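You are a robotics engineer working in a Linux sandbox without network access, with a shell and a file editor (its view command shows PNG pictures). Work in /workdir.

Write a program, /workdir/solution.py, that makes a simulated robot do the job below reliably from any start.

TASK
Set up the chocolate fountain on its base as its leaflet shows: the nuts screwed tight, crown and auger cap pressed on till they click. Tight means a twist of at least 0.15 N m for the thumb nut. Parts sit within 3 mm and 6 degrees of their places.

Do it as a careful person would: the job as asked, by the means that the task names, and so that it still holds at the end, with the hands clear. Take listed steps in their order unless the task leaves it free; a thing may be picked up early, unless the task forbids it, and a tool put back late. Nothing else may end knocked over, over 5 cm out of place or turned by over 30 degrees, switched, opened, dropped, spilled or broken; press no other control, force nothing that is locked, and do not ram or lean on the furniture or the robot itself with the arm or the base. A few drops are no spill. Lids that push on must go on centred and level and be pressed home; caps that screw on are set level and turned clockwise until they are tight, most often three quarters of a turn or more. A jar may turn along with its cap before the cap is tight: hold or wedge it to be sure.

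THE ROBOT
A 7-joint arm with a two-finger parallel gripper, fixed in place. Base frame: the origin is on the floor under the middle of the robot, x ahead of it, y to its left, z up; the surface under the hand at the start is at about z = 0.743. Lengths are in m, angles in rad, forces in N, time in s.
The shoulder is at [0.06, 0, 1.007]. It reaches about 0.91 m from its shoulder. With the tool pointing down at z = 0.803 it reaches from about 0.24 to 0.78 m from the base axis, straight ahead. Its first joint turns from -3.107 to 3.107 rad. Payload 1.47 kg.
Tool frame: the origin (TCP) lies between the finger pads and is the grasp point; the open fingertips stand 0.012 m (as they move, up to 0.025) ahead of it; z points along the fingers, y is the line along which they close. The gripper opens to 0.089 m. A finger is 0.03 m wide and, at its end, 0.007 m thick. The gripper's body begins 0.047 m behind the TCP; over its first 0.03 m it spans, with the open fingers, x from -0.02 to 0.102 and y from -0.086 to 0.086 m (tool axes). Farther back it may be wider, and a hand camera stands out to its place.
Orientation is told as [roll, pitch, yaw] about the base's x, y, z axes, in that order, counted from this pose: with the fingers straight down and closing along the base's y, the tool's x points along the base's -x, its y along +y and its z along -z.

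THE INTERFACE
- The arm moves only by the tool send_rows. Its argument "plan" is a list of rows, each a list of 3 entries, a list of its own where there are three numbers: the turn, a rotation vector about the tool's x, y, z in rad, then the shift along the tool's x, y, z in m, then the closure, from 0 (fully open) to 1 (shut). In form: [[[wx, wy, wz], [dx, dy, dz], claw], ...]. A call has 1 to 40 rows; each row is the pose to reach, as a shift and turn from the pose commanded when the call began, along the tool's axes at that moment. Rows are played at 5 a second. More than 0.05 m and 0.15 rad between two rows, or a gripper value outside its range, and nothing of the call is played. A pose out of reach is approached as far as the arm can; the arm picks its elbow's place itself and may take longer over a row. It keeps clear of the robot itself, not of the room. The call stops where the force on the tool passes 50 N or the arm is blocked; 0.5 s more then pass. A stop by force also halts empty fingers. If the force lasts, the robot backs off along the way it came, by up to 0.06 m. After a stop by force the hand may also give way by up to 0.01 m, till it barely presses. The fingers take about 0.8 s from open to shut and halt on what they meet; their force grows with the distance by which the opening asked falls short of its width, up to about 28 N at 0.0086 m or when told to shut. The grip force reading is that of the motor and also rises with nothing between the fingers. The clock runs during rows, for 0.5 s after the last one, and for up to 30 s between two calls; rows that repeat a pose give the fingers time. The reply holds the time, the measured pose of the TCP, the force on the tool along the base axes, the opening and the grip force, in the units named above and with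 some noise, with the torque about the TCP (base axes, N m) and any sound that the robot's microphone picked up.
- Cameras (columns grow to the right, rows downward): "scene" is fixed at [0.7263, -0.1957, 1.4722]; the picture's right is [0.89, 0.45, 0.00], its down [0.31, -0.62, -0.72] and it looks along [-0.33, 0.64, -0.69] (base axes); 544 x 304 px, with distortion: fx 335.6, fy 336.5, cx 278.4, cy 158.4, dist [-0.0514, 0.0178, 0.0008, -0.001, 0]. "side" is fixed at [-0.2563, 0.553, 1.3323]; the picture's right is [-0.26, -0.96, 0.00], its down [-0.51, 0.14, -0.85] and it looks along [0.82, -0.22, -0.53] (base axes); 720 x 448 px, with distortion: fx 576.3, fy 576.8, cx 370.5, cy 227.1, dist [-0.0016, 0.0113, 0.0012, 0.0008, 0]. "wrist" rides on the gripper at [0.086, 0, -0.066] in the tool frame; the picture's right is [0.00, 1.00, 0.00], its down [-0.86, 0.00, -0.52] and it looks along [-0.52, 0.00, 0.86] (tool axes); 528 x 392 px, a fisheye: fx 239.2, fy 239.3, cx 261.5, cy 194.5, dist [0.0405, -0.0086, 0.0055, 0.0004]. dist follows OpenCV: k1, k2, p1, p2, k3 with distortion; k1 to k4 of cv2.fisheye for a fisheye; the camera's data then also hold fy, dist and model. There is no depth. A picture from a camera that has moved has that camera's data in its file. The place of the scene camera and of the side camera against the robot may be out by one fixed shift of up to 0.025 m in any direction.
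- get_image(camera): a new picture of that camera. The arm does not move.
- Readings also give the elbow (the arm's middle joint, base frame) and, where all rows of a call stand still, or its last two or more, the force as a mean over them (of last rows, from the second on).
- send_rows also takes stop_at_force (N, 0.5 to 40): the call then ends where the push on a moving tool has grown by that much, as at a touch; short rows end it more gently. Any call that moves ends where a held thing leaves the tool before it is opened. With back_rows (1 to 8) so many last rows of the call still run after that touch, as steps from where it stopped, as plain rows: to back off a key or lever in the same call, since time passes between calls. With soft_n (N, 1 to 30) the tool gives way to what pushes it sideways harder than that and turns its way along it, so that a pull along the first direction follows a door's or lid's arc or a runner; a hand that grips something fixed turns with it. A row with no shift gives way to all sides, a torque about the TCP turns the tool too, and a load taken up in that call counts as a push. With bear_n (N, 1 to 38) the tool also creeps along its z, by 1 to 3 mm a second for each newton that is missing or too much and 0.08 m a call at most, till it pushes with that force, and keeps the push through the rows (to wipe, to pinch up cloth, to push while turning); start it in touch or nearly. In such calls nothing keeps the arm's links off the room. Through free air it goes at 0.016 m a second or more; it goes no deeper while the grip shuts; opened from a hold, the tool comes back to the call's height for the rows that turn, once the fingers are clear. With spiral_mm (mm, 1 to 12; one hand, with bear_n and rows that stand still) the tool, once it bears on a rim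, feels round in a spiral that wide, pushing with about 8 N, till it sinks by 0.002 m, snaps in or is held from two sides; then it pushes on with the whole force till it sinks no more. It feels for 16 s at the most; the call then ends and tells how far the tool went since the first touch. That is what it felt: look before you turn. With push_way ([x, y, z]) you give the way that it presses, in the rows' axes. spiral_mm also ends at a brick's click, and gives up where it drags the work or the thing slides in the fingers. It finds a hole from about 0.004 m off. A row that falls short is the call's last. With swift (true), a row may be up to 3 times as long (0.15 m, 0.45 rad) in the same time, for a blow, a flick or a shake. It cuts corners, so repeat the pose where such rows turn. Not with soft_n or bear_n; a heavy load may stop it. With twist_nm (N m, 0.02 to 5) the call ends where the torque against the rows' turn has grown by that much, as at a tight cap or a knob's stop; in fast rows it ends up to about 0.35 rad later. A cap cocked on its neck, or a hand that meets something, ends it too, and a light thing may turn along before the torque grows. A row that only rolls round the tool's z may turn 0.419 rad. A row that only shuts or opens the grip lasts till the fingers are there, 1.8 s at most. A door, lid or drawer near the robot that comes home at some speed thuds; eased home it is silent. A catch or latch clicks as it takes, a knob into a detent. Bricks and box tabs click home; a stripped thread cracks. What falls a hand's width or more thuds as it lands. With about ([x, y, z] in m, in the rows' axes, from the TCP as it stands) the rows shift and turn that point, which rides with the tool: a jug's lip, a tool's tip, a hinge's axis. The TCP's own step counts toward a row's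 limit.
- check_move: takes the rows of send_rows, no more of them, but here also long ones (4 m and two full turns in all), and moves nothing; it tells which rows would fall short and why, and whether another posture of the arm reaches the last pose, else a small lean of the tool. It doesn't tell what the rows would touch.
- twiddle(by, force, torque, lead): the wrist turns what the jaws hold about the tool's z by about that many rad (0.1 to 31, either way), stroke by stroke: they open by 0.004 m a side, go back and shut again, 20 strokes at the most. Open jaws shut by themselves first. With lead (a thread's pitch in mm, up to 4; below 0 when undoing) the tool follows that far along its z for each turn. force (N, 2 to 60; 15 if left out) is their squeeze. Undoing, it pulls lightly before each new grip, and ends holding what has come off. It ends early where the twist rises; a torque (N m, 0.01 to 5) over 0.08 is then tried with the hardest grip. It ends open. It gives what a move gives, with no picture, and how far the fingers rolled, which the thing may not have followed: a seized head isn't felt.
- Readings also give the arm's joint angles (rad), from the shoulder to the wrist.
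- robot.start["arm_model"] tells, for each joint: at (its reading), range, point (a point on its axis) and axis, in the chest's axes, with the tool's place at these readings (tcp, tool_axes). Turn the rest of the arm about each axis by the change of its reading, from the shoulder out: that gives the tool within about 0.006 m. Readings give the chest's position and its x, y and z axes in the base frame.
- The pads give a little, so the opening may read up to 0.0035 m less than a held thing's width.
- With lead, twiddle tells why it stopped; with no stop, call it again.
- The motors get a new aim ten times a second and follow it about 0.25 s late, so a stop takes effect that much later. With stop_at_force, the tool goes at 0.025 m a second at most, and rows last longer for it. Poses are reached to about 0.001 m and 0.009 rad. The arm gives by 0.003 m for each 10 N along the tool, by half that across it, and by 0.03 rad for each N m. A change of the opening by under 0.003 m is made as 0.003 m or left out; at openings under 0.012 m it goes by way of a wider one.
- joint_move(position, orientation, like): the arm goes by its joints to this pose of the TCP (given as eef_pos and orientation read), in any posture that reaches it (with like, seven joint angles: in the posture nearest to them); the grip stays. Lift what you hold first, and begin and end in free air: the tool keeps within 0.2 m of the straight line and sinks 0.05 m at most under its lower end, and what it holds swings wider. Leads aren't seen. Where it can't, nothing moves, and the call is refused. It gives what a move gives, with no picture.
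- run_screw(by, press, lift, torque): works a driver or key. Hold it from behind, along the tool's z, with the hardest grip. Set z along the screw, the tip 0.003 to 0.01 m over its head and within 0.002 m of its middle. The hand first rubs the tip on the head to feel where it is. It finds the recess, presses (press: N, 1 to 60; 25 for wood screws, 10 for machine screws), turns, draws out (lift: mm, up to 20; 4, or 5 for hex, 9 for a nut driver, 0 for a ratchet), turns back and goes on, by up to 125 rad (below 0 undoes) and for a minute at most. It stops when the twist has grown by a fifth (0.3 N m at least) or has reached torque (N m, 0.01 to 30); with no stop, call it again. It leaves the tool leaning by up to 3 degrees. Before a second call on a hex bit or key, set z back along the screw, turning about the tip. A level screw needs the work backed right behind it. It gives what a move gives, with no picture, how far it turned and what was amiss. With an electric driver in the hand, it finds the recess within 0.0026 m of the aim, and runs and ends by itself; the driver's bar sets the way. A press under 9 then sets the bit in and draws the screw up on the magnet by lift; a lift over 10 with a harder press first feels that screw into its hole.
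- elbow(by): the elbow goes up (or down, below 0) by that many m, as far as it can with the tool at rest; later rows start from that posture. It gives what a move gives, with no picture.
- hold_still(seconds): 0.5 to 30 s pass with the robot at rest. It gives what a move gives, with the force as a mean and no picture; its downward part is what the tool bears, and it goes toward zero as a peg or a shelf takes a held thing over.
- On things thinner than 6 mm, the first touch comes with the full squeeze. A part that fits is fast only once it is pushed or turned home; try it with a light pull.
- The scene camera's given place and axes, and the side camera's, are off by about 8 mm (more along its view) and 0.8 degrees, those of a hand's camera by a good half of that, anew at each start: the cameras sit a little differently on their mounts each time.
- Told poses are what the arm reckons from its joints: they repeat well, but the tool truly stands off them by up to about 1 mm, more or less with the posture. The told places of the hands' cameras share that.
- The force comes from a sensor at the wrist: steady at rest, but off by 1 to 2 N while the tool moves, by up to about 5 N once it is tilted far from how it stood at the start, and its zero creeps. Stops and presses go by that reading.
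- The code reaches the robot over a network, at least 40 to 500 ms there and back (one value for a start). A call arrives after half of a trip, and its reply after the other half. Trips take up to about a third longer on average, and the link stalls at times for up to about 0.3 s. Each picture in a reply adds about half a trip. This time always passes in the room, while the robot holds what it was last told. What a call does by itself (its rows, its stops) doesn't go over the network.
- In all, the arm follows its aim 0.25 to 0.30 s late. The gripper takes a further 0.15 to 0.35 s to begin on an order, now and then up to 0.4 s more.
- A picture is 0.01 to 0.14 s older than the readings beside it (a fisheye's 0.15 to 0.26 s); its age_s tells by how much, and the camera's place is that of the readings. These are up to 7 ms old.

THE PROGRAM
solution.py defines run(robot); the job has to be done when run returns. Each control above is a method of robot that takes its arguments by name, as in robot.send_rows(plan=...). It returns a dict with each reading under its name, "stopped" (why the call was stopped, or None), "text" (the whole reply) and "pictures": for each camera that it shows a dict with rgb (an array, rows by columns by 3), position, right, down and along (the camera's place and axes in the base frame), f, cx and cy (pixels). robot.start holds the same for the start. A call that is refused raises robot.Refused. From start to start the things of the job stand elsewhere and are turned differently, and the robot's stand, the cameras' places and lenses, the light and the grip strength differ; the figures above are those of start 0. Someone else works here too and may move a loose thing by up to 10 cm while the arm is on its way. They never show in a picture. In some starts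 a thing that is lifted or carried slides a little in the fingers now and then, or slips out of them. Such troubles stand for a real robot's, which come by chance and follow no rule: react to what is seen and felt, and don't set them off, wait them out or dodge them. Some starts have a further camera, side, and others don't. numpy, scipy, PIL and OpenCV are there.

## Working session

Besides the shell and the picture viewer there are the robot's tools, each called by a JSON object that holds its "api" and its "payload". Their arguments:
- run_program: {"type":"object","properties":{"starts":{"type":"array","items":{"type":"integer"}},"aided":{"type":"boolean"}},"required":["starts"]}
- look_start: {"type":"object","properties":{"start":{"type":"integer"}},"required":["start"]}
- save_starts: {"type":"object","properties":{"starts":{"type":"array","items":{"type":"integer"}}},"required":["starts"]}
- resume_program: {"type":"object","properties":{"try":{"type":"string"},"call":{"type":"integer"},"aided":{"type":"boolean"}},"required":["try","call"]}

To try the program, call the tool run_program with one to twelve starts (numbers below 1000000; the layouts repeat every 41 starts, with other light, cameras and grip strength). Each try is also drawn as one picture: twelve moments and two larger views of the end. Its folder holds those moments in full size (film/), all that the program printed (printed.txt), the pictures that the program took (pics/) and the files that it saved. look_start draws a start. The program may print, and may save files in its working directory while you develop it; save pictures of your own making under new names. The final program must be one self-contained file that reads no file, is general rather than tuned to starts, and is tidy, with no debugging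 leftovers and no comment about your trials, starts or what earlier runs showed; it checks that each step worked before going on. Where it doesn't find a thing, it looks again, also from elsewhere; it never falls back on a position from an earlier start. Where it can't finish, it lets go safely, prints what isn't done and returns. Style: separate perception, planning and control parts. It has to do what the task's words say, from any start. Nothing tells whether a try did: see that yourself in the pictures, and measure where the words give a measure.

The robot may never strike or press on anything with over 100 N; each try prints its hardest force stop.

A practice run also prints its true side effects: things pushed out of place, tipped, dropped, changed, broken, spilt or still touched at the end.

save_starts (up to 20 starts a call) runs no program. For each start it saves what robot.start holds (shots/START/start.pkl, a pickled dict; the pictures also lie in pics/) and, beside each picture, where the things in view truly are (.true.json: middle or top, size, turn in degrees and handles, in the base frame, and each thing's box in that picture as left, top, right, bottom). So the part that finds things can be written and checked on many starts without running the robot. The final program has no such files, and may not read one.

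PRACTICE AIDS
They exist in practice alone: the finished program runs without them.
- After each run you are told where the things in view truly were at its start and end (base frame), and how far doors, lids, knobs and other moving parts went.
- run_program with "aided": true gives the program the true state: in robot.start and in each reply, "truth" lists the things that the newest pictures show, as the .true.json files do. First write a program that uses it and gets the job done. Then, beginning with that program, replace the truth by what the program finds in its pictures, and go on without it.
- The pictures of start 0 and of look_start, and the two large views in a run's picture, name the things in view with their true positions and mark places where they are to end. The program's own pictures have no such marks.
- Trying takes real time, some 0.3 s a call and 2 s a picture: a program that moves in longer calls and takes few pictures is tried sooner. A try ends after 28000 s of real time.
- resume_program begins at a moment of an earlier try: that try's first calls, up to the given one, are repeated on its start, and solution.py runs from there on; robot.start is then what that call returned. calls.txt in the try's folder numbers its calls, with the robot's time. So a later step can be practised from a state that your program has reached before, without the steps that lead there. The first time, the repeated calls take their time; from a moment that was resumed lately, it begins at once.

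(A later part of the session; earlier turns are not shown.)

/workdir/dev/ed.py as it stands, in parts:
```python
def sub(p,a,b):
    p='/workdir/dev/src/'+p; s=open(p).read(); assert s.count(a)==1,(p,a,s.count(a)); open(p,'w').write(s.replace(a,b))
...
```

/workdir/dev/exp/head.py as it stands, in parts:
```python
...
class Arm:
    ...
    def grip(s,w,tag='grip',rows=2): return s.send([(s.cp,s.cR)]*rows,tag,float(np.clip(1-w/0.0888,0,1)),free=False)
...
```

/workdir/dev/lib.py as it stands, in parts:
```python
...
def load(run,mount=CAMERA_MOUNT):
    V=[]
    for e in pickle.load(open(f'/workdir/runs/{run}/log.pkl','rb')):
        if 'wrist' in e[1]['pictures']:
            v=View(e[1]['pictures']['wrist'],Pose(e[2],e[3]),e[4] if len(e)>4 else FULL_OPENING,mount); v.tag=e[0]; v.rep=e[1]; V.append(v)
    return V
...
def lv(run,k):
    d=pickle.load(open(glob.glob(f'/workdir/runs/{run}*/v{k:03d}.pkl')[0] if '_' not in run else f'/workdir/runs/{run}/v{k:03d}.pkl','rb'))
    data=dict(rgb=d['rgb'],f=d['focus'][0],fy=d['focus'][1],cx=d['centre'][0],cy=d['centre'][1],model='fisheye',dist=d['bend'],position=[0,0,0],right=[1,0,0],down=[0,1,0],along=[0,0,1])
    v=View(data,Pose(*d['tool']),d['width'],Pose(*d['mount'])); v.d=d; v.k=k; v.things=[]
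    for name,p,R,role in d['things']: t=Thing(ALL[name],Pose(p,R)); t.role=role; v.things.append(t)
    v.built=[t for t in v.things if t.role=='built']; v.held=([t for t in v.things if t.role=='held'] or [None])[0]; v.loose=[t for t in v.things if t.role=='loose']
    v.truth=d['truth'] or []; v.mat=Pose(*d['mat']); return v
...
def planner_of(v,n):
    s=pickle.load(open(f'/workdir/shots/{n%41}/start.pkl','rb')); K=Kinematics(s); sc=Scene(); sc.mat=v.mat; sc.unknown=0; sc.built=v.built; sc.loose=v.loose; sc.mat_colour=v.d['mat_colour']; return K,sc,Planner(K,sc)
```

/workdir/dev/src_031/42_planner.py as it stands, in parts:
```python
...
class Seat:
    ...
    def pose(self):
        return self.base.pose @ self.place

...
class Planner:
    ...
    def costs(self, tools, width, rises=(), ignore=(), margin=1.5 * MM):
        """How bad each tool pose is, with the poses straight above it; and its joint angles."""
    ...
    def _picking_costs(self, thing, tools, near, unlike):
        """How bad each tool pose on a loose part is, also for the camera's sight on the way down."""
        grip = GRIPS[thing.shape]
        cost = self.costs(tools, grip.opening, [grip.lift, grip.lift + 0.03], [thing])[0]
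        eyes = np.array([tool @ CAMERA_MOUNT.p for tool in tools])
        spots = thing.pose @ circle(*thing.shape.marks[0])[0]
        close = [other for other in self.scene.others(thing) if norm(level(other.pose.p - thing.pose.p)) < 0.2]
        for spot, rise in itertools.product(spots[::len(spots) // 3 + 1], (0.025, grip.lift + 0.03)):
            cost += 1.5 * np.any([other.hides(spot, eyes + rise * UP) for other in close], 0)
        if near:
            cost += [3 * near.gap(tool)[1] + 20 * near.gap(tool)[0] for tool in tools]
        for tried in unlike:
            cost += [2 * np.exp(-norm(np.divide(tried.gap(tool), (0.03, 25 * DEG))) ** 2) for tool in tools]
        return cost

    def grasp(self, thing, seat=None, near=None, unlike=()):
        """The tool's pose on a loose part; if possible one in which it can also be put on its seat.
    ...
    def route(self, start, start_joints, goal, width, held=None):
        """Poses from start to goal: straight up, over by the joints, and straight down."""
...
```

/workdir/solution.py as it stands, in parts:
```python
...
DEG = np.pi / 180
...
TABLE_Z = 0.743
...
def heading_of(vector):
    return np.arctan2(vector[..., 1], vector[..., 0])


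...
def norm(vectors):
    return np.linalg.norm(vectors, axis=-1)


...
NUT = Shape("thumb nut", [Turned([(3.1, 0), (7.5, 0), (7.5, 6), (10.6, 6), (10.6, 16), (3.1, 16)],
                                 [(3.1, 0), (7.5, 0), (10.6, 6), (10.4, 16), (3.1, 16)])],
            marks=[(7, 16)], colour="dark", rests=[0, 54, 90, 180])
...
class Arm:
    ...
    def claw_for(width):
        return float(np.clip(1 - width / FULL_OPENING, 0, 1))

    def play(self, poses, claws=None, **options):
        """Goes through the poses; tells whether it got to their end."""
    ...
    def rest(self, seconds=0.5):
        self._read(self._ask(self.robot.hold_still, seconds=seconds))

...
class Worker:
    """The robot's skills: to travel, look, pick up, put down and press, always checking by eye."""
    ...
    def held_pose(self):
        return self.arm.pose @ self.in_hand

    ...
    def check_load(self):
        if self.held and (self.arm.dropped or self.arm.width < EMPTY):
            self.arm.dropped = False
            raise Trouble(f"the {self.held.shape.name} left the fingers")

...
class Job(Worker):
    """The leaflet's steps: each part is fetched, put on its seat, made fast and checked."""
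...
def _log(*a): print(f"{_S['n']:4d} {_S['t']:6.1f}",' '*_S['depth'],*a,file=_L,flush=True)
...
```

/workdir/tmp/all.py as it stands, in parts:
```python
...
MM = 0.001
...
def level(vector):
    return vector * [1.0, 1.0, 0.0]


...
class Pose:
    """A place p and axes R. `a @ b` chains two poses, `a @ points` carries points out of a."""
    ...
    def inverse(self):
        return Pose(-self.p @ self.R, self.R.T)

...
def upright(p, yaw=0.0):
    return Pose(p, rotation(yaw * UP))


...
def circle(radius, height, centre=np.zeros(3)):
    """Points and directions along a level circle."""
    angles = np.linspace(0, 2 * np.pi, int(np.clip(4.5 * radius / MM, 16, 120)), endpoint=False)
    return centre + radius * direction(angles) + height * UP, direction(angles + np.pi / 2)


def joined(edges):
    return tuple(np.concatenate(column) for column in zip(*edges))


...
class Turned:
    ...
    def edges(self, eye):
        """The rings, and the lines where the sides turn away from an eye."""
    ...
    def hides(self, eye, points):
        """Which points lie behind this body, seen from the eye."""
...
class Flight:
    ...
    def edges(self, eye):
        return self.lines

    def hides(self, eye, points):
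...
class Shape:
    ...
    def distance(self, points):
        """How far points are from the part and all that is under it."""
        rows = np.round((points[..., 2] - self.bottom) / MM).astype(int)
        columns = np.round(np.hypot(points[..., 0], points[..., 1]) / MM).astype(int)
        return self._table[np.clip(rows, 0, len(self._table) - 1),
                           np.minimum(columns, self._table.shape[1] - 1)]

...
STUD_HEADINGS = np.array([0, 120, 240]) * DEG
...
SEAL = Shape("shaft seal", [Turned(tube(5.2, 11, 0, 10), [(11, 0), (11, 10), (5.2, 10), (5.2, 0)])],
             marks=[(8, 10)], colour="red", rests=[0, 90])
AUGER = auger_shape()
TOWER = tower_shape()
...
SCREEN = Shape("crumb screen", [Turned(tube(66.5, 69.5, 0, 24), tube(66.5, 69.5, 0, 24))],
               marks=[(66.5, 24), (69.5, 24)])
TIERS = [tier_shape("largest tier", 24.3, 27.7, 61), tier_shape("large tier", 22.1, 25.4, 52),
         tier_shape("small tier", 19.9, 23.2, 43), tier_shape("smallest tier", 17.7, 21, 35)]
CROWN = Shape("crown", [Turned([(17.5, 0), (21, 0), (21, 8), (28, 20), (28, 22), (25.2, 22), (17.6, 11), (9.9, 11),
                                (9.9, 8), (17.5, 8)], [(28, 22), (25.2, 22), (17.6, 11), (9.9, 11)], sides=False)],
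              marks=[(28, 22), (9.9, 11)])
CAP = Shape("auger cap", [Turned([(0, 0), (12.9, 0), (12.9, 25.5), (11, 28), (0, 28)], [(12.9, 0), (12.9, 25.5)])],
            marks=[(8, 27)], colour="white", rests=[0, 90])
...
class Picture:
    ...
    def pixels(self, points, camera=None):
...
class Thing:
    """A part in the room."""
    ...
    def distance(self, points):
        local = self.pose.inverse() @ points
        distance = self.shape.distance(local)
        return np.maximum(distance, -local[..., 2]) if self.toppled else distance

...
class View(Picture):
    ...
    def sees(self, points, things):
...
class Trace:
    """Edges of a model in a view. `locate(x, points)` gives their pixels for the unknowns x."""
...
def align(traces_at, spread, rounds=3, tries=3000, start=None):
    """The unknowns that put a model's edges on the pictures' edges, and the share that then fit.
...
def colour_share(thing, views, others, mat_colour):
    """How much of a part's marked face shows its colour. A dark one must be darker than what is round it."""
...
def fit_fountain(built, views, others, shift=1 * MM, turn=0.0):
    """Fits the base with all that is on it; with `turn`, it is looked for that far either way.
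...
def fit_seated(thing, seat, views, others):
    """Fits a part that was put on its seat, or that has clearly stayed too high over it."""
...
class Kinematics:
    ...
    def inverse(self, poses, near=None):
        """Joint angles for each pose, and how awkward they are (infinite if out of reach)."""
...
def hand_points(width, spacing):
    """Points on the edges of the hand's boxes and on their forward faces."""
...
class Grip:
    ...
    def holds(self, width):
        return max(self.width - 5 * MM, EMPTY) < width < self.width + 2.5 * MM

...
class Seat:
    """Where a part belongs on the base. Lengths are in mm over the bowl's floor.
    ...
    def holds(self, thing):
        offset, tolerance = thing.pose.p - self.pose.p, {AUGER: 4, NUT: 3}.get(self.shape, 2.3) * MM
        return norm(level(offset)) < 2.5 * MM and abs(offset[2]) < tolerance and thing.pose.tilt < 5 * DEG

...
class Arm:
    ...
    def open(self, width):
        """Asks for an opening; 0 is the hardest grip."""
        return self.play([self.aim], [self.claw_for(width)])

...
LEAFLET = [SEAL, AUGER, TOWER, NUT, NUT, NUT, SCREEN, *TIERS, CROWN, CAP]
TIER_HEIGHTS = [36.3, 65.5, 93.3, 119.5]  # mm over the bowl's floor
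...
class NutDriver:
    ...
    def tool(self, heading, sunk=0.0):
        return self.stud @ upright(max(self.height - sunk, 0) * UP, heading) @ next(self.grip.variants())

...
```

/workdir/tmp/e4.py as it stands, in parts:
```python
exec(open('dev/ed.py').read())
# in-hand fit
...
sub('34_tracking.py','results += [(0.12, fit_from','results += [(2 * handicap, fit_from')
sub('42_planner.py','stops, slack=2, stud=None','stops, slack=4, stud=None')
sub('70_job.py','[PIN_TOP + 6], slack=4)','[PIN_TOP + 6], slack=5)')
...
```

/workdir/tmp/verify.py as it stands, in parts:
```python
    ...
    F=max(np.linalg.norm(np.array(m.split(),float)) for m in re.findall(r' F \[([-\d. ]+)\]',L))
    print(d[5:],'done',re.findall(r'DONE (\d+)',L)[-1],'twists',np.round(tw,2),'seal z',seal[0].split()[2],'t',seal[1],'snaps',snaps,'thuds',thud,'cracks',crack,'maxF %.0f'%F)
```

View /workdir/tmp/a.png

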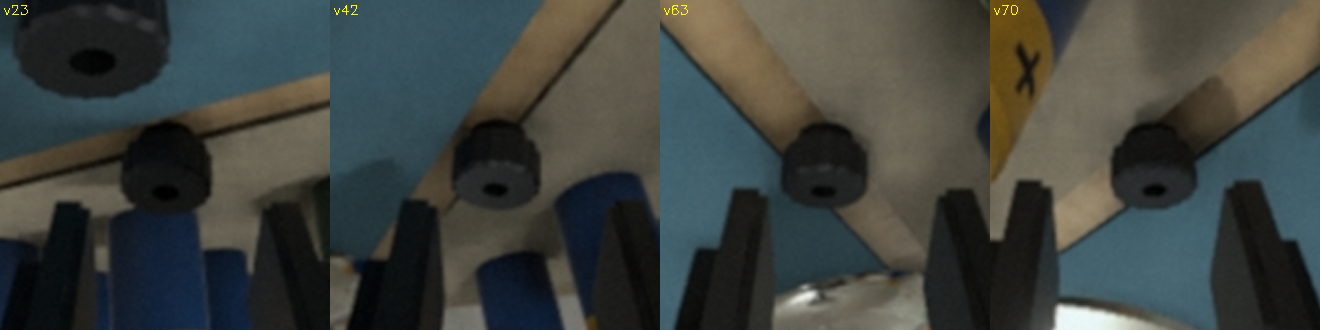

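```bash
cd /workdir && cat > tmp/n38b.py <<'E'
exec(open('/workdir/dev/lib.py').read())
import re
L=open('runs/031_start38/log.txt').read()
for c,stop in ((126,[598.8,110.3,774.1]),(230,[594.9,107.3,772.5]),(260,[608,110.5,775.9]),(293,[599.4,111.2,773.9]),(321,[593.1,104.4,773.3]),(348,[616.1,103.3,775.3]),(376,[600.8,86.5,773.7])):
    k=int(re.search(rf'\n *{c} +[\d.]+ +view (\d+)',L).group(1)); v=lv('031_start38',k)
    P=Pose(np.array(stop)*MM,v.tool.R)@hand_points(0.0345,7*MM); low=P[P[:,2].argmin()]
    print(c,'lowest corner in mat frame',(v.mat.inverse()@low)*1e3)
E
python3 tmp/n38b.py; grep -n "def planner_of" -A6 dev/lib.py | cut -c1-200; sed -n 1,30p dev/t19.py | cut -c1-200
```

```text
126 lowest corner in mat frame [279.29 -34.63   0.33]
230 lowest corner in mat frame [285.51 -42.99  -0.22]
260 lowest corner in mat frame [278.87 -13.34  -0.78]
293 lowest corner in mat frame [279.61 -33.47  -0.09]
321 lowest corner in mat frame [283.23  -1.09  -0.21]
348 lowest corner in mat frame [294.57   7.58  -0.36]
376 lowest corner in mat frame [299.09 -50.03  -0.81]
56:def planner_of(v,n):
57-    s=pickle.load(open(f'/workdir/shots/{n%41}/start.pkl','rb')); K=Kinematics(s); sc=Scene(); sc.mat=v.mat; sc.unknown=0; sc.built=v.built; sc.loose=v.loose; sc.mat_colour=v.d['mat_colour']; retur
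# offline: is there a plan for every part in every known layout?
exec(open('/workdir/dev/lib.py').read())
for n in map(int,sys.argv[1:]):
    s=pickle.load(open(f'/workdir/shots/{n}/start.pkl','rb')); K=Kinematics(s); T=start_truth(n)
    U=[]
    for t in T:
        if not any(norm(t.pose.p-u.pose.p)<0.005 for u in U): U.append(t)
    mat=find_mat([Picture(p) for p in s['pictures'].values()])
    if mat.R[:,1]@(mat.p-K.shoulder)<0: mat=mat@upright([0,0,0],np.pi)
    sc=Scene(); sc.mat=mat; sc.unknown=0; sc.built=[t for t in U if t.shape is BASE]; sc.loose=[t for t in U if t.shape is not BASE]; P=Planner(K,sc); b=sc.base
    seats=[Seat(b,SEAL,0,[30]),Seat(b,AUGER,10,[30],leeway=42*DEG),Seat(b,TOWER,0,[180,25],period=120*DEG)]+[Seat(b,NUT,4,[23],stud=a) for a in STUD_HEADINGS[[1,2,0]]]+[Seat(b,SCREEN,0,[186,30])]+[Sea
    out=[]; t0=time.time()
    for seat in seats:
        th=(sc.find(seat.shape) or [None])[0]; nm=seat.shape.name[:5]
        if th is None: out.append(nm+' ?'); sc.built.append(Thing(seat.shape,seat.pose)); continue
        try:
            tool=P.grasp(th,None if seat.shape is NUT else seat); o=f'{nm} {np.arccos(min(1,-tool.R[2,2]))/DEG:.0f}'
            if seat.shape is NUT:
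                f,l=P.stroke(seat.pose); o+=f' s{(f-l)/DEG:.0f}'
                if f-l<LEAST_STROKE:
                    home=b.pose; place=home.p-0.025*direction(K.outward(home.p))
                    for it in range(4):
                        for angle in sorted(np.arange(-100,101,10)*DEG,key=abs):
                            f,l=P.stroke(seat.pose.turned(angle*UP,b.pose.p).shifted(place-b.pose.p))
                            if f-l>1.4*LEAST_STROKE: break
                        arc,end=P.rim_path(angle+3.5*DEG*np.sign(angle),place); o+=f' turn{angle/DEG:.0f}/{wrap(end.yaw-b.pose.yaw)/DEG:.0f} miss{norm(end.p-place)*1e3:.0f} az{wrap(heading_of(arc[0].p
                        carry(sc.built,end); f,l=P.stroke(seat.pose); o+=f' s{(f-l)/DEG:.0f}'
                        if f-l>LEAST_STROKE: break
                    outward=level(home.p-K.shoulder); nearer=np.clip(norm(outward)-UPRIGHT_REACH,0,0.028)
                    for it in range(4):
```

```bash
cd /workdir && python3 - <<'E'
exec(open('dev/ed.py').read())
sub('42_planner.py',"""        cost = self.costs(tools, grip.opening, [grip.lift, grip.lift + 0.03], [thing])[0]
        eyes =""","""        cost = self.costs(tools, grip.opening, [grip.lift, grip.lift + 0.03], [thing])[0]
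        hand = hand_points(grip.opening, 14 * MM)  # even beside the mat, it should keep above the mat's top
        cost += [max(TABLE_Z - (tool @ hand)[:, 2].min(), 0) / MM for tool in tools]
        eyes =""")
E
cat > tmp/n38c.py <<'E'
exec(open('/workdir/dev/lib.py').read())
import re
L=open('runs/031_start38/log.txt').read()
s=pickle.load(open('/workdir/shots/0/start.pkl','rb'))
for c in (123,227,257,289,345,461):
    k=int(re.search(rf'\n *{c} +[\d.]+ +view (\d+)',L).group(1)); v=lv('031_start38',k); P=planner_of(v,0)
    n=min((t for t in v.loose if t.shape is NUT),key=lambda t:norm(t.pose.p-v.tool.p))
    tool=P.grasp(n); print(c,n.pose.p*1e3,'tilt %.0f'%(n.pose.tilt/DEG),'heading %.0f'%((heading_of(tool.R[:,1])+np.pi/2)/DEG),'lowest %.1f'%(((tool@hand_points(.0345,.007))[:,2].min()-TABLE_Z)*1e3))
E
python3 tmp/n38c.py
cat > dev/tail_chaos.py <<'E'

# ---- practice only: lets chosen parts fall in mid-carry, to exercise the recovery
_C={'rng':None,'done':set(),'picked':None}
_travel=Worker.travel; _pick=Worker.pick; _fit_next=Job.fit_next
def _pick2(s,thing,seat):
    _pick(s,thing,seat); _C['picked']=thing
def _travel2(s,goal,width=None):
    if _C['rng'] is None: _C['rng']=np.random.default_rng(int(s.arm.robot.start['pictures']['wrist']['rgb'].sum())+CHAOS_SEED)
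    key=(s.held.shape.name,len(s.left)) if s.held else None
    if s.held and s.held is _C['picked'] and key not in _C['done'] and s.held.shape is s.left[0]:
        _C['done'].add(key)
        if _C['rng'].random()<CHAOS.get(key[0],0):
            arm=s.arm; s.held.pose=s.held_pose()
            poses=s.planner.route(arm.aim,arm.joints,goal,arm.width,s.held)
            k=min(int(_C['rng'].uniform(0,1)*min(len(poses)-3,16)),len(poses)-3); claw=arm.claw
            arm.play(poses[:k+3],[claw]*k+[arm.claw_for(arm.width+0.012)]*3); arm.rest(1.5)
            _log('CHAOS',key,k,'of',len(poses)); print('chaos',key[0],k,len(poses))
            arm.play([arm.aim],[claw]); arm.dropped=True; s.check_load()
    return _travel(s,goal,width)
def _fit_next2(s):
    if 13-len(s.left)>=CHAOS_STOP or s.setbacks>CHAOS_SETBACKS: print('chaos stop at',13-len(s.left)); s.left=[]; return
    _fit_next(s)
Worker.pick=_pick2; Worker.travel=_travel2; Job.fit_next=_fit_next2
E
cat > dev/chaos.sh <<'E'
#!/bin/bash
# chaos.sh "{'auger':1}" stop setbacks seed
cd /workdir; dev/build.sh; echo "CHAOS=$1; CHAOS_STOP=$2; CHAOS_SETBACKS=$3; CHAOS_SEED=${4:-0}" >> solution.py; cat dev/tail_chaos.py >> solution.py; python3 -m py_compile solution.py
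E
chmod +x dev/chaos.sh; dev/chaos.sh "{'auger':1}" 2 1
```

```text
2487 solution.pyTraceback (most recent call last):
  File "/workdir/tmp/n38c.py", line 8, in <module>
    tool=P.grasp(n); print(c,n.pose.p*1e3,'tilt %.0f'%(n.pose.tilt/DEG),'heading %.0f'%((heading_of(tool.R[:,1])+np.pi/2)/DEG),'lowest %.1f'%(((tool@hand_points(.0345,.007))[:,2].min()-TABLE_Z)*1e3))
         ^^^^^^^
AttributeError: 'tuple' object has no attribute 'grasp'
```

```bash
cd /workdir && sed -n 57p dev/lib.py | grep -o 'retur.*'; sed -i 's/P=planner_of(v,0)/P=[x for x in planner_of(v,0) if isinstance(x,Planner)][0]/' tmp/n38c.py && python3 tmp/n38c.py
```

```text
return K,sc,Planner(K,sc)
123 [607.51  92.69 740.64] tilt 14 heading 261 lowest 0.5
227 [607.47  94.33 740.83] tilt 8 heading 20 lowest -0.8
257 [606.86  93.53 742.55] tilt 12 heading 261 lowest 1.2
289 [607.5   93.87 741.35] tilt 11 heading 20 lowest -1.5
345 [607.2   93.77 742.18] tilt 12 heading 261 lowest 0.6
461 [231.72 229.81 739.77] tilt 3 heading 150 lowest -1.0
```

{"api": "run_program", "payload": {"starts": [71,76,79,81,44,53], "aided": true}}

```text
start 71: the program ran to its end; ended at 283 s after 139 calls; force stops 0; side effects: none; picture: runs/032_start71/film.png
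truly, at the start (base frame, m): fountain base middle [0.507, 0.417, 0.791], turned -45.0 degrees; shaft seal middle [0.313, 0.504, 0.748], turned 105.0 degrees; fountain auger middle [0.344, 0.462, 0.824], turned -45.0 degrees; fountain tower middle [0.353, 0.596, 0.822], turned 121.0 degrees; crumb screen middle [0.213, 0.433, 0.755], turned -48.0 degrees; largest tier middle [0.711, 0.304, 0.756], turned -158.0 degrees; large tier middle [0.528, 0.113, 0.756], turned -45.0 degrees; small tier middle [0.582, 0.221, 0.756], turned -43.0 degrees; smallest tier middle [0.44, 0.269, 0.756], turned -36.0 degrees; thumb nut middle [0.323, 0.301, 0.751], turned -34.0 degrees; thumb nut middle [0.307, 0.354, 0.751], turned 137.0 degrees; thumb nut middle [0.341, 0.216, 0.751], turned -81.0 degrees; fountain crown middle [0.379, 0.33, 0.754], turned -44.0 degrees; auger cap middle [0.404, 0.202, 0.757], turned -20.0 degrees
truly, at the end (base frame, m): fountain base middle [0.507, 0.417, 0.791], turned -45.0 degrees; shaft seal middle [0.507, 0.417, 0.82], turned 88.0 degrees; fountain auger middle [0.507, 0.417, 0.906], turned -44.0 degrees; fountain tower middle [0.353, 0.596, 0.822], turned 121.0 degrees; crumb screen middle [0.213, 0.433, 0.755], turned -48.0 degrees; largest tier middle [0.711, 0.304, 0.756], turned -158.0 degrees; large tier middle [0.528, 0.113, 0.756], turned -45.0 degrees; small tier middle [0.582, 0.221, 0.756], turned -43.0 degrees; smallest tier middle [0.44, 0.269, 0.756], turned -36.0 degrees; thumb nut middle [0.323, 0.301, 0.751], turned -34.0 degrees; thumb nut middle [0.307, 0.354, 0.751], turned 137.0 degrees; thumb nut middle [0.341, 0.216, 0.751], turned -81.0 degrees; fountain crown middle [0.379, 0.33, 0.754], turned -44.0 degrees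; auger cap middle [0.404, 0.202, 0.757], turned -20.0 degrees; chocolate fountain leaflet middle [0.734, 0.576, 0.873], turned -41.0 degrees
chaos auger 0 9
Once more: the auger left the fingers.
chaos stop at 2
time 282.6 calls 139 views 24

start 76: the program ran to its end; ended at 302 s after 129 calls; force stops 0; side effects: none; picture: runs/032_start76/film.png
truly, at the start (base frame, m): fountain base middle [0.561, -0.094, 0.791], turned -90.0 degrees; shaft seal middle [0.278, -0.107, 0.747], turned 88.0 degrees; fountain auger middle [0.47, 0.033, 0.824], turned -90.0 degrees; fountain tower middle [0.638, 0.129, 0.822], turned 22.0 degrees; crumb screen middle [0.365, 0.111, 0.755], turned -90.0 degrees; largest tier middle [0.573, -0.335, 0.756], turned -90.0 degrees; large tier middle [0.322, -0.348, 0.756], turned -101.0 degrees; small tier middle [0.45, -0.283, 0.756], turned -96.0 degrees; smallest tier middle [0.372, -0.175, 0.756], turned -90.0 degrees; thumb nut middle [0.477, 0.091, 0.751], turned 120.0 degrees; thumb nut middle [0.409, -0.097, 0.751], turned -107.0 degrees; thumb nut middle [0.286, -0.256, 0.751], turned -95.0 degrees; fountain crown middle [0.399, -0.018, 0.754], turned 157.0 degrees; auger cap middle [0.606, -0.233, 0.757], turned 130.0 degrees
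truly, at the end (base frame, m): fountain base middle [0.561, -0.094, 0.791], turned -90.0 degrees; shaft seal middle [0.561, -0.094, 0.82], turned 109.0 degrees; fountain auger middle [0.573, 0.068, 0.756], turned 75.0 degrees; fountain tower middle [0.638, 0.129, 0.822], turned 22.0 degrees; crumb screen middle [0.365, 0.111, 0.755], turned -90.0 degrees; largest tier middle [0.573, -0.335, 0.756], turned -90.0 degrees; large tier middle [0.322, -0.348, 0.756], turned -101.0 degrees; small tier middle [0.45, -0.283, 0.756], turned -96.0 degrees; smallest tier middle [0.372, -0.175, 0.756], turned -90.0 degrees; thumb nut middle [0.477, 0.091, 0.751], turned 120.0 degrees; thumb nut middle [0.409, -0.097, 0.751], turned -107.0 degrees; thumb nut middle [0.286, -0.256, 0.751], turned -95.0 degrees; fountain crown middle [0.399, -0.018, 0.754], turned 157.0 degrees; auger cap middle [0.606, -0.233, 0.757], turned 130.0 degrees; lantern cell middle [0.35, -0.468, 0.774], turned -90.0 degrees; lantern cell middle [0.418, -0.468, 0.774], turned -90.0 degrees
chaos auger 4 9
Once more: the auger left the fingers.
chaos stop at 2
time 301.6 calls 129 views 27

start 79: the program ran to its end; ended at 302 s after 133 calls; force stops 0; side effects: none; picture: runs/032_start79/film.png
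truly, at the start (base frame, m): fountain base middle [0.465, 0.384, 0.791], turned -45.0 degrees; shaft seal middle [0.276, 0.31, 0.748], turned 44.0 degrees; fountain auger middle [0.309, 0.426, 0.824], turned -45.0 degrees; fountain tower middle [0.35, 0.573, 0.822], turned 32.0 degrees; crumb screen middle [0.182, 0.404, 0.755], turned -45.0 degrees; largest tier middle [0.642, 0.239, 0.756], turned -45.0 degrees; large tier middle [0.486, 0.043, 0.756], turned 89.0 degrees; small tier middle [0.513, 0.204, 0.756], turned -45.0 degrees; smallest tier middle [0.401, 0.24, 0.756], turned -43.0 degrees; thumb nut middle [0.233, 0.23, 0.748], turned -51.0 degrees; thumb nut middle [0.575, 0.144, 0.751], turned 110.0 degrees; thumb nut middle [0.607, 0.094, 0.75], turned -137.0 degrees; fountain crown middle [0.321, 0.166, 0.754], turned -10.0 degrees; auger cap middle [0.409, 0.131, 0.757], turned -43.0 degrees
truly, at the end (base frame, m): fountain base middle [0.465, 0.384, 0.791], turned -45.0 degrees; shaft seal middle [0.465, 0.384, 0.82], turned 29.0 degrees; fountain auger middle [0.289, 0.496, 0.756], turned 68.0 degrees; fountain tower middle [0.35, 0.573, 0.822], turned 32.0 degrees; crumb screen middle [0.182, 0.404, 0.755], turned -45.0 degrees; largest tier middle [0.642, 0.239, 0.756], turned -45.0 degrees; large tier middle [0.486, 0.043, 0.756], turned 89.0 degrees; small tier middle [0.513, 0.204, 0.756], turned -45.0 degrees; smallest tier middle [0.401, 0.24, 0.756], turned -43.0 degrees; thumb nut middle [0.233, 0.23, 0.748], turned -51.0 degrees; thumb nut middle [0.575, 0.144, 0.751], turned 110.0 degrees; thumb nut middle [0.607, 0.094, 0.75], turned -137.0 degrees; fountain crown middle [0.321, 0.166, 0.754], turned -10.0 degrees; auger cap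 middle [0.409, 0.131, 0.757], turned -43.0 degrees
chaos auger 3 9
Once more: the auger left the fingers.
Once more: the auger is not to be found.
chaos stop at 1
time 302.3 calls 133 views 28

start 81: the program ran to its end; ended at 261 s after 128 calls; force stops 0; side effects: none; picture: runs/032_start81/film.png
truly, at the start (base frame, m): fountain base middle [0.546, -0.193, 0.791], turned -90.0 degrees; shaft seal middle [0.28, -0.102, 0.747], turned -27.0 degrees; fountain auger middle [0.47, -0.067, 0.824], turned -90.0 degrees; fountain tower middle [0.598, 0.006, 0.822], turned -66.0 degrees; crumb screen middle [0.365, 0.011, 0.755], turned -90.0 degrees; largest tier middle [0.639, -0.4, 0.756], turned -1.0 degrees; large tier middle [0.353, -0.443, 0.756], turned -90.0 degrees; small tier middle [0.509, -0.394, 0.756], turned -79.0 degrees; smallest tier middle [0.362, -0.227, 0.756], turned -102.0 degrees; thumb nut middle [0.472, 0.039, 0.751], turned -147.0 degrees; thumb nut middle [0.51, -0.497, 0.751], turned -26.0 degrees; thumb nut middle [0.364, -0.344, 0.751], turned -96.0 degrees; fountain crown middle [0.389, -0.13, 0.754], turned -66.0 degrees; auger cap middle [0.289, -0.334, 0.757], turned 165.0 degrees; lantern cell middle [0.418, -0.568, 0.774], turned -90.0 degrees; lantern cell middle [0.35, -0.568, 0.774], turned -90.0 degrees
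truly, at the end (base frame, m): fountain base middle [0.546, -0.193, 0.791], turned -90.0 degrees; shaft seal middle [0.547, -0.193, 0.82], turned -32.0 degrees; fountain auger middle [0.546, -0.193, 0.906], turned -90.0 degrees; fountain tower middle [0.598, 0.006, 0.822], turned -66.0 degrees; crumb screen middle [0.365, 0.011, 0.755], turned -90.0 degrees; largest tier middle [0.639, -0.4, 0.756], turned -1.0 degrees; large tier middle [0.353, -0.443, 0.756], turned -90.0 degrees; small tier middle [0.509, -0.394, 0.756], turned -79.0 degrees; smallest tier middle [0.362, -0.227, 0.756], turned -102.0 degrees; thumb nut middle [0.472, 0.039, 0.751], turned -147.0 degrees; thumb nut middle [0.51, -0.497, 0.751], turned -26.0 degrees; thumb nut middle [0.364, -0.344, 0.751], turned -96.0 degrees; fountain crown middle [0.389, -0.13, 0.754], turned -66.0 degrees; auger cap middle [0.289, -0.334, 0.757], turned 165.0 degrees; chocolate fountain leaflet middle [0.847, -0.221, 0.873], turned -88.0 degrees
chaos auger 1 8
Once more: the auger left the fingers.
chaos stop at 2
time 261.3 calls 128 views 24

start 44: the program ran to its end; ended at 291 s after 117 calls; force stops 0; side effects: none; picture: runs/032_start44/film.png
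truly, at the start (base frame, m): fountain base middle [0.55, -0.217, 0.791], turned -90.0 degrees; shaft seal middle [0.64, 0.038, 0.748], turned 167.0 degrees; fountain auger middle [0.47, -0.067, 0.824], turned -90.0 degrees; fountain tower middle [0.545, 0.043, 0.822], turned 93.0 degrees; crumb screen middle [0.365, 0.011, 0.755], turned -90.0 degrees; largest tier middle [0.609, -0.394, 0.756], turned -94.0 degrees; large tier middle [0.353, -0.443, 0.756], turned -90.0 degrees; small tier middle [0.48, -0.424, 0.756], turned -91.0 degrees; smallest tier middle [0.368, -0.249, 0.756], turned -98.0 degrees; thumb nut middle [0.278, -0.321, 0.749], turned -161.0 degrees; thumb nut middle [0.423, -0.092, 0.751], turned -72.0 degrees; thumb nut middle [0.588, -0.046, 0.751], turned -136.0 degrees; fountain crown middle [0.375, -0.16, 0.754], turned -168.0 degrees; auger cap middle [0.291, -0.264, 0.757], turned -38.0 degrees; lantern cell middle [0.418, -0.568, 0.774], turned -90.0 degrees
truly, at the end (base frame, m): fountain base middle [0.55, -0.217, 0.791], turned -90.0 degrees; shaft seal middle [0.603, -0.122, 0.748], turned 136.0 degrees; fountain auger middle [0.47, -0.067, 0.824], turned -90.0 degrees; fountain tower middle [0.56, -0.027, 0.822], turned 11.0 degrees; crumb screen middle [0.365, 0.011, 0.755], turned -90.0 degrees; largest tier middle [0.609, -0.394, 0.756], turned -94.0 degrees; large tier middle [0.353, -0.443, 0.756], turned -90.0 degrees; small tier middle [0.48, -0.424, 0.756], turned -91.0 degrees; smallest tier middle [0.368, -0.249, 0.756], turned -98.0 degrees; thumb nut middle [0.278, -0.321, 0.749], turned -161.0 degrees; thumb nut middle [0.423, -0.092, 0.751], turned -72.0 degrees; thumb nut middle [0.399, -0.34, 0.751], turned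 -146.0 degrees; fountain crown middle [0.375, -0.16, 0.754], turned -168.0 degrees; auger cap middle [0.291, -0.264, 0.757], turned -38.0 degrees
Once more: the shaft seal left the fingers.
Once more: a tall part is no longer where it was.
chaos stop at 0
time 290.6 calls 117 views 24

start 53: the program ran to its end; ended at 350 s after 145 calls; force stops 0; side effects: none; picture: runs/032_start53/film.png
truly, at the start (base frame, m): fountain base middle [0.606, 0.384, 0.791], turned -45.0 degrees; shaft seal middle [0.376, 0.292, 0.748], turned -30.0 degrees; fountain auger middle [0.451, 0.426, 0.824], turned -45.0 degrees; fountain tower middle [0.509, 0.6, 0.822], turned 57.0 degrees; crumb screen middle [0.298, 0.406, 0.755], turned 102.0 degrees; largest tier middle [0.777, 0.285, 0.756], turned -158.0 degrees; large tier middle [0.608, 0.074, 0.756], turned -141.0 degrees; small tier middle [0.673, 0.181, 0.756], turned -48.0 degrees; smallest tier middle [0.534, 0.217, 0.756], turned -51.0 degrees; thumb nut middle [0.501, 0.278, 0.751], turned 42.0 degrees; thumb nut middle [0.467, 0.192, 0.751], turned -47.0 degrees; thumb nut middle [0.506, 0.471, 0.751], turned -101.0 degrees; fountain crown middle [0.441, 0.32, 0.754], turned 65.0 degrees; auger cap middle [0.485, 0.144, 0.757], turned 16.0 degrees; lantern cell middle [0.72, -0.013, 0.774], turned -45.0 degrees; lantern cell middle [0.768, -0.061, 0.774], turned -45.0 degrees
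truly, at the end (base frame, m): fountain base middle [0.606, 0.384, 0.791], turned -45.0 degrees; shaft seal middle [0.606, 0.384, 0.82], turned -36.0 degrees; fountain auger middle [0.558, 0.453, 0.756], turned 135.0 degrees; fountain tower middle [0.509, 0.6, 0.822], turned 57.0 degrees; crumb screen middle [0.298, 0.406, 0.755], turned 102.0 degrees; largest tier middle [0.777, 0.285, 0.756], turned -158.0 degrees; large tier middle [0.608, 0.074, 0.756], turned -141.0 degrees; small tier middle [0.673, 0.181, 0.756], turned -48.0 degrees; smallest tier middle [0.534, 0.217, 0.756], turned -51.0 degrees; thumb nut middle [0.501, 0.278, 0.751], turned 42.0 degrees; thumb nut middle [0.467, 0.192, 0.751], turned -47.0 degrees; thumb nut middle [0.514, 0.456, 0.754], turned -133.0 degrees; fountain crown middle [0.441, 0.32, 0.754], turned 65.0 degrees; auger cap middle [0.485, 0.144, 0.757], turned 16.0 degrees
chaos auger 1 9
Once more: the auger left the fingers.
Once more: the auger is not to be found.
chaos stop at 1
time 349.5 calls 145 views 28
```

```bash
cd /workdir; W=260 dev/L 032_start76 | sed -n '/CHAOS/,$p' | grep -v 'fit_fountain' | cut -c1-170 | head -20; echo; for s in 79 53; do W=260 dev/L 032_start$s | sed -n '/CHAOS/,$p' | grep -E 'fit_seated' | sed 's/.*->//' | cut -c1-100 | head -4; done
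cat > tmp/seated.py <<'E'
import glob,re,collections,numpy as np
S=collections.defaultdict(list)
for f in glob.glob('runs/03[01]_start*/log.txt'):
    L=open(f).read().split('\n')
    for i,l in enumerate(L):
        m=re.search(r'= fit_seated <([a-z ]+) .*> ([\d.]+)$',l)
        if m and '< sits True' in L[i+1]: S[m.group(1)].append(float(m.group(2)))
for k,v in S.items(): print(k,len(v),np.round(np.percentile(v,[0,10,50,100]),2))
E
python3 tmp/seated.py
```

```text
 77 164.4 CHAOS ('auger', 12) 4 of 9
 78 166.1 TROUBLE bring the auger left the fingers
 78 166.1 > recover
 81 171.3 < recover cpu0
 81 171.3 > fit_next
 81 171.3 > survey [auger tower thumb nut thumb nut thumb nut crumb screen largest tier large tier small tier smallest tier crown auger cap]
 123 269.9 < survey [<base [560. -93.2 815. ] t0.0 y-0.2 s0.51> <shaft seal [560. -93.2 815. ] t0.0 s0.67> <tower [637.7 118.9 743.8] t2.5 y-7.4 s0.54> <crumb screen [364
 123 269.9 > fallen_onto seat[560. -93.2 825. ]
 123 269.9 > sits <auger [560. -93.2 825. ] t0.0 y-100.2 s0.00> seat[560. -93.2 825. ]
 125 295.6 = fit_seated <auger [560. -93.2 825. ] t0.0 y-100.2 s0.00> -> <auger [558.7 -94. 824.6] t0.8 y-100.2 s0.37> 0.3710
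 125 295.6 < sits True cpu0
 125 295.6 < fallen_onto <auger [558.7 -94. 824.6] t0.8 y-100.2 s0.37> cpu0
 125 295.6 > sits <auger [558.7 -94. 824.6] t0.8 y-100.2 s0.37> seat[560. -93.7 825.2]
 127 297.5 = fit_seated <auger [558.7 -94. 824.6] t0.8 y-100.2 s0.37> -> <auger [558.7 -94.4 824.9] t0.7 y-100.3 s0.34> 0.3409
 127 297.5 < sits True cpu0
 127 297.5 < fit_next DONE 2 cpu44
 127 297.5 > withdraw
 129 301.6 < withdraw cpu0

 <auger [464.7 384.1 824.9] t0.0 y-64.5 s0.00> 0.0000
 <auger [462.6 383.5 825.4] t1.5 y-64.8 s0.10> 0.1020
 <auger [465.8 382. 825.3] t1.2 y-64.7 s0.09> 0.0867
 <auger [606.7 383.9 825.1] t0.0 y-55.8 s0.00> 0.0000
 <auger [605.1 385.5 825.4] t0.9 y-55.8 s0.11> 0.1074
 <auger [604.6 382.9 824.9] t0.9 y-55.6 s0.10> 0.1006
shaft seal 23 [0.66 0.72 0.78 0.86]
auger 23 [0.46 0.5  0.54 0.62]
tower 23 [0.37 0.42 0.47 0.6 ]
thumb nut 69 [0.31 0.35 0.41 0.54]
crumb screen 23 [0.68 0.71 0.77 0.82]
largest tier 23 [0.54 0.65 0.72 0.83]
large tier 23 [0.5  0.59 0.66 0.79]
small tier 23 [0.58 0.61 0.67 0.8 ]
smallest tier 23 [0.56 0.57 0.67 0.76]
crown 23 [0.51 0.56 0.61 0.71]
auger cap 23 [0.86 0.87 0.92 0.95]
```

```bash
cd /workdir && cat > tmp/absent.py <<'E'
# share that fit_seated gives for parts that are NOT on their seats (next part, in the views in which the last one was checked) and for those that are
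exec(open('/workdir/dev/lib.py').read())
import re,collections
S=collections.defaultdict(list); Pp=collections.defaultdict(list)
def seat_of(base,shape,built):
    if shape is NUT:
        return [Seat(base,NUT,4,[23],stud=a) for a in STUD_HEADINGS if not any(norm(t.pose.p-Seat(base,NUT,4,[23],stud=a).pose.p)<.01 for t in built)][0]
    h={SEAL:0,AUGER:10,TOWER:-.5,SCREEN:0,CROWN:149,CAP:157.3}.get(shape); h=TIER_HEIGHTS[TIERS.index(shape)] if h is None else h
    return Seat(base,shape,h,[30])
def vis(v,t,others):
    p=t.edges(v.camera.p)[0]; return v.sees(p[~t.hides(v.camera.p,p)],others).mean()
for d in sorted(glob.glob('runs/031_start*'))[:8]:
    L=open(d+'/log.txt').read().split('\n'); k=None
    for i,l in enumerate(L):
        m=re.search(r' view (\d+)',l)
        if m: k=int(m.group(1))
        m=re.search(r'DONE (\d+)',l)
        if m:
            n=int(m.group(1)); v=lv(d[5:],k); last=min((t for t in v.loose if t.shape is LEAFLET[n-1]),key=lambda t:norm(level(t.pose.p-v.built[0].pose.p)))
            oth=[t for t in v.things if t is not last]
            Pp[last.shape.name].append((vis(v,last,oth),colour_share(last,[v],oth,v.d['mat_colour']) if last.shape.colour else 0))
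            if n==13: continue
            seat=seat_of(v.built[0],LEAFLET[n],v.built+[last]); t=Thing(seat.shape,seat.pose); sh=vis(v,t,v.things)
            s=fit_seated(t,seat.pose,[v],v.things)
            S[t.shape.name].append((s,sh,seat.holds(t),colour_share(t,[v],v.things,v.d['mat_colour']) if t.shape.colour else 0))
for k,v in S.items(): print('absent',k,' '.join(f"{a:.2f}/{b:.1f}"+(f"c{d:.1f}" if d else '')+('!' if c else '') for a,b,c,d in sorted(v,reverse=True)[:8]))
for k,v in Pp.items(): print('present',k,'vis',np.round(np.percentile([a for a,b in v],[0,50]),2),'colour',np.round(np.percentile([b for a,b in v],[0,50]),2))
v=lv('032_start76',26); t=Thing(AUGER,upright([.5587,-.094,.8246],-100.2*DEG)); print('76 vis',vis(v,t,v.built),colour_share(t,[v],v.built,v.d['mat_colour']))
E
python3 tmp/absent.py | cut -c1-160
```

```text
absent auger 0.17/0.4c0.2! 0.11/0.3 0.10/0.3c0.1! 0.10/0.3c0.2! 0.07/0.4c0.1! 0.07/0.3c0.2! 0.07/0.3! 0.04/0.3!
absent tower 0.10/0.9! 0.09/1.0 0.09/0.9! 0.09/0.9! 0.08/0.9 0.08/0.9! 0.08/1.0! 0.07/0.9!
absent thumb nut 0.32/0.9! 0.29/0.9! 0.28/0.9 0.28/0.9! 0.23/0.9! 0.23/0.2! 0.22/0.9! 0.21/0.9!
absent crumb screen 0.18/0.8! 0.16/0.6! 0.15/0.6 0.14/0.6! 0.14/0.6! 0.13/0.6! 0.12/0.6! 0.08/0.5!
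absent largest tier 0.37/0.3 0.35/0.3 0.32/0.3! 0.30/0.3! 0.28/0.3 0.27/0.3! 0.25/0.3! 0.25/0.4
absent large tier 0.53/0.3! 0.52/0.4! 0.49/0.4! 0.48/0.3! 0.48/0.4! 0.45/0.3! 0.43/0.3! 0.42/0.4!
absent small tier 0.54/0.4! 0.54/0.4! 0.53/0.4! 0.47/0.3! 0.47/0.4! 0.46/0.4! 0.46/0.4! 0.41/0.5!
absent smallest tier 0.50/0.5! 0.49/0.4 0.44/0.5 0.40/0.4 0.39/0.4! 0.38/0.4 0.37/0.4 0.32/0.4!
absent crown 0.42/0.7! 0.33/0.8! 0.32/0.8! 0.31/0.8! 0.30/0.8! 0.30/0.8! 0.27/0.8! 0.22/0.9!
absent auger cap 0.34/0.7c0.6 0.29/0.7c0.9 0.27/0.7c0.5 0.26/0.7c0.2 0.21/0.7c0.6 0.20/0.7c0.8 0.20/0.7c0.5 0.20/0.7c0.7
present shaft seal vis [0.86 0.88] colour [0.32 0.48]
present auger vis [1. 1.] colour [0.23 0.82]
present tower vis [0.98 0.98] colour [0. 0.]
present thumb nut vis [1. 1.] colour [0.84 0.97]
present crumb screen vis [0.35 0.44] colour [0. 0.]
present largest tier vis [0.18 0.29] colour [0. 0.]
present large tier vis [0.32 0.35] colour [0. 0.]
present small tier vis [0.2  0.21] colour [0. 0.]
present smallest tier vis [0.59 0.61] colour [0. 0.]
present crown vis [0.99 0.99] colour [0. 0.]
present auger cap vis [0.72 0.74] colour [0.97 0.97]
76 vis 0.14130434782608695 0.0
```

```bash
cd /workdir && cat > tmp/absent2.py <<'E'
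exec(open('/workdir/dev/lib.py').read())
import re,collections
S=collections.defaultdict(list); Pp=collections.defaultdict(list)
def seat_of(base,shape,built):
    if shape is NUT:
        return [Seat(base,NUT,4,[23],stud=a) for a in STUD_HEADINGS if not any(norm(t.pose.p-Seat(base,NUT,4,[23],stud=a).pose.p)<.01 for t in built)][0]
    h={SEAL:0,AUGER:10,TOWER:-.5,SCREEN:0,CROWN:149,CAP:157.3}.get(shape); h=TIER_HEIGHTS[TIERS.index(shape)] if h is None else h
    return Seat(base,shape,h,[30])
def presence(thing,views,others):
    rim=circle(*thing.shape.corners[thing.shape.corners[:,0].argmax()])
    def traces_at(x):
        for view in views:
            points,tangents=joined([thing.edges(view.camera.p),(thing.pose@rim[0],rim[1])]) if thing.shape in TIERS else thing.edges(view.camera.p)
            clear=np.min([o.distance(points) for o in others],0)>CL
            seen=view.sees(points,[thing]+others)&clear
            yield Trace(view,lambda x,points,view=view:view.pixels(points+x),points[seen],tangents[seen])
    return align(traces_at,[.4*MM]*3,rounds=1,tries=30)[1]
CL=float(sys.argv[1])*MM
for d in sorted(glob.glob('runs/031_start*')):
    L=open(d+'/log.txt').read().split('\n'); k=None
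    for i,l in enumerate(L):
        m=re.search(r' view (\d+)',l)
        if m: k=int(m.group(1))
        m=re.search(r'DONE (\d+)',l)
        if m:
            n=int(m.group(1)); v=lv(d[5:],k); last=min((t for t in v.loose if t.shape is LEAFLET[n-1]),key=lambda t:norm(level(t.pose.p-v.built[0].pose.p)))
            oth=[t for t in v.things if t is not last]
            fit_fountain(v.built,[v],v.loose); fit_seated(last,last.pose,[v],oth)
            Pp[last.shape.name].append(presence(last,[v],oth))
            if n==13: continue
            seat=seat_of(v.built[0],LEAFLET[n],v.built+[last]); t=Thing(seat.shape,seat.pose)
            s=fit_seated(t,seat.pose,[v],v.things)
            S[t.shape.name].append(presence(t,[v],v.things))
for k in Pp: print(f'{k:14s} present',np.sort(Pp[k])[[0,1,len(Pp[k])//2]],'absent',np.sort(S[k])[[-1,-2,len(S[k])//2]] if S[k] else '')
E
python3 tmp/absent2.py 4 | cut -c1-160
```

```text
shaft seal     present [0.33 0.38 0.4 ] absent 
auger          present [0.45 0.45 0.55] absent [0.11 0.1  0.07]
tower          present [0.43 0.43 0.49] absent [0.11 0.08 0.06]
thumb nut      present [0.31 0.35 0.43] absent [0.36 0.36 0.  ]
crumb screen   present [0.81 0.83 0.86] absent [0.11 0.08 0.05]
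largest tier   present [0. 0. 0.] absent [0.23 0.1  0.02]
large tier     present [0.   0.   0.34] absent [0.14 0.03 0.  ]
small tier     present [0.36 0.38 0.55] absent [0.36 0.3  0.13]
smallest tier  present [0.32 0.42 0.52] absent [0.57 0.28 0.21]
crown          present [0.56 0.64 0.68] absent [0.37 0.34 0.23]
auger cap      present [0.87 0.88 0.91] absent [0.32 0.3  0.19]
```

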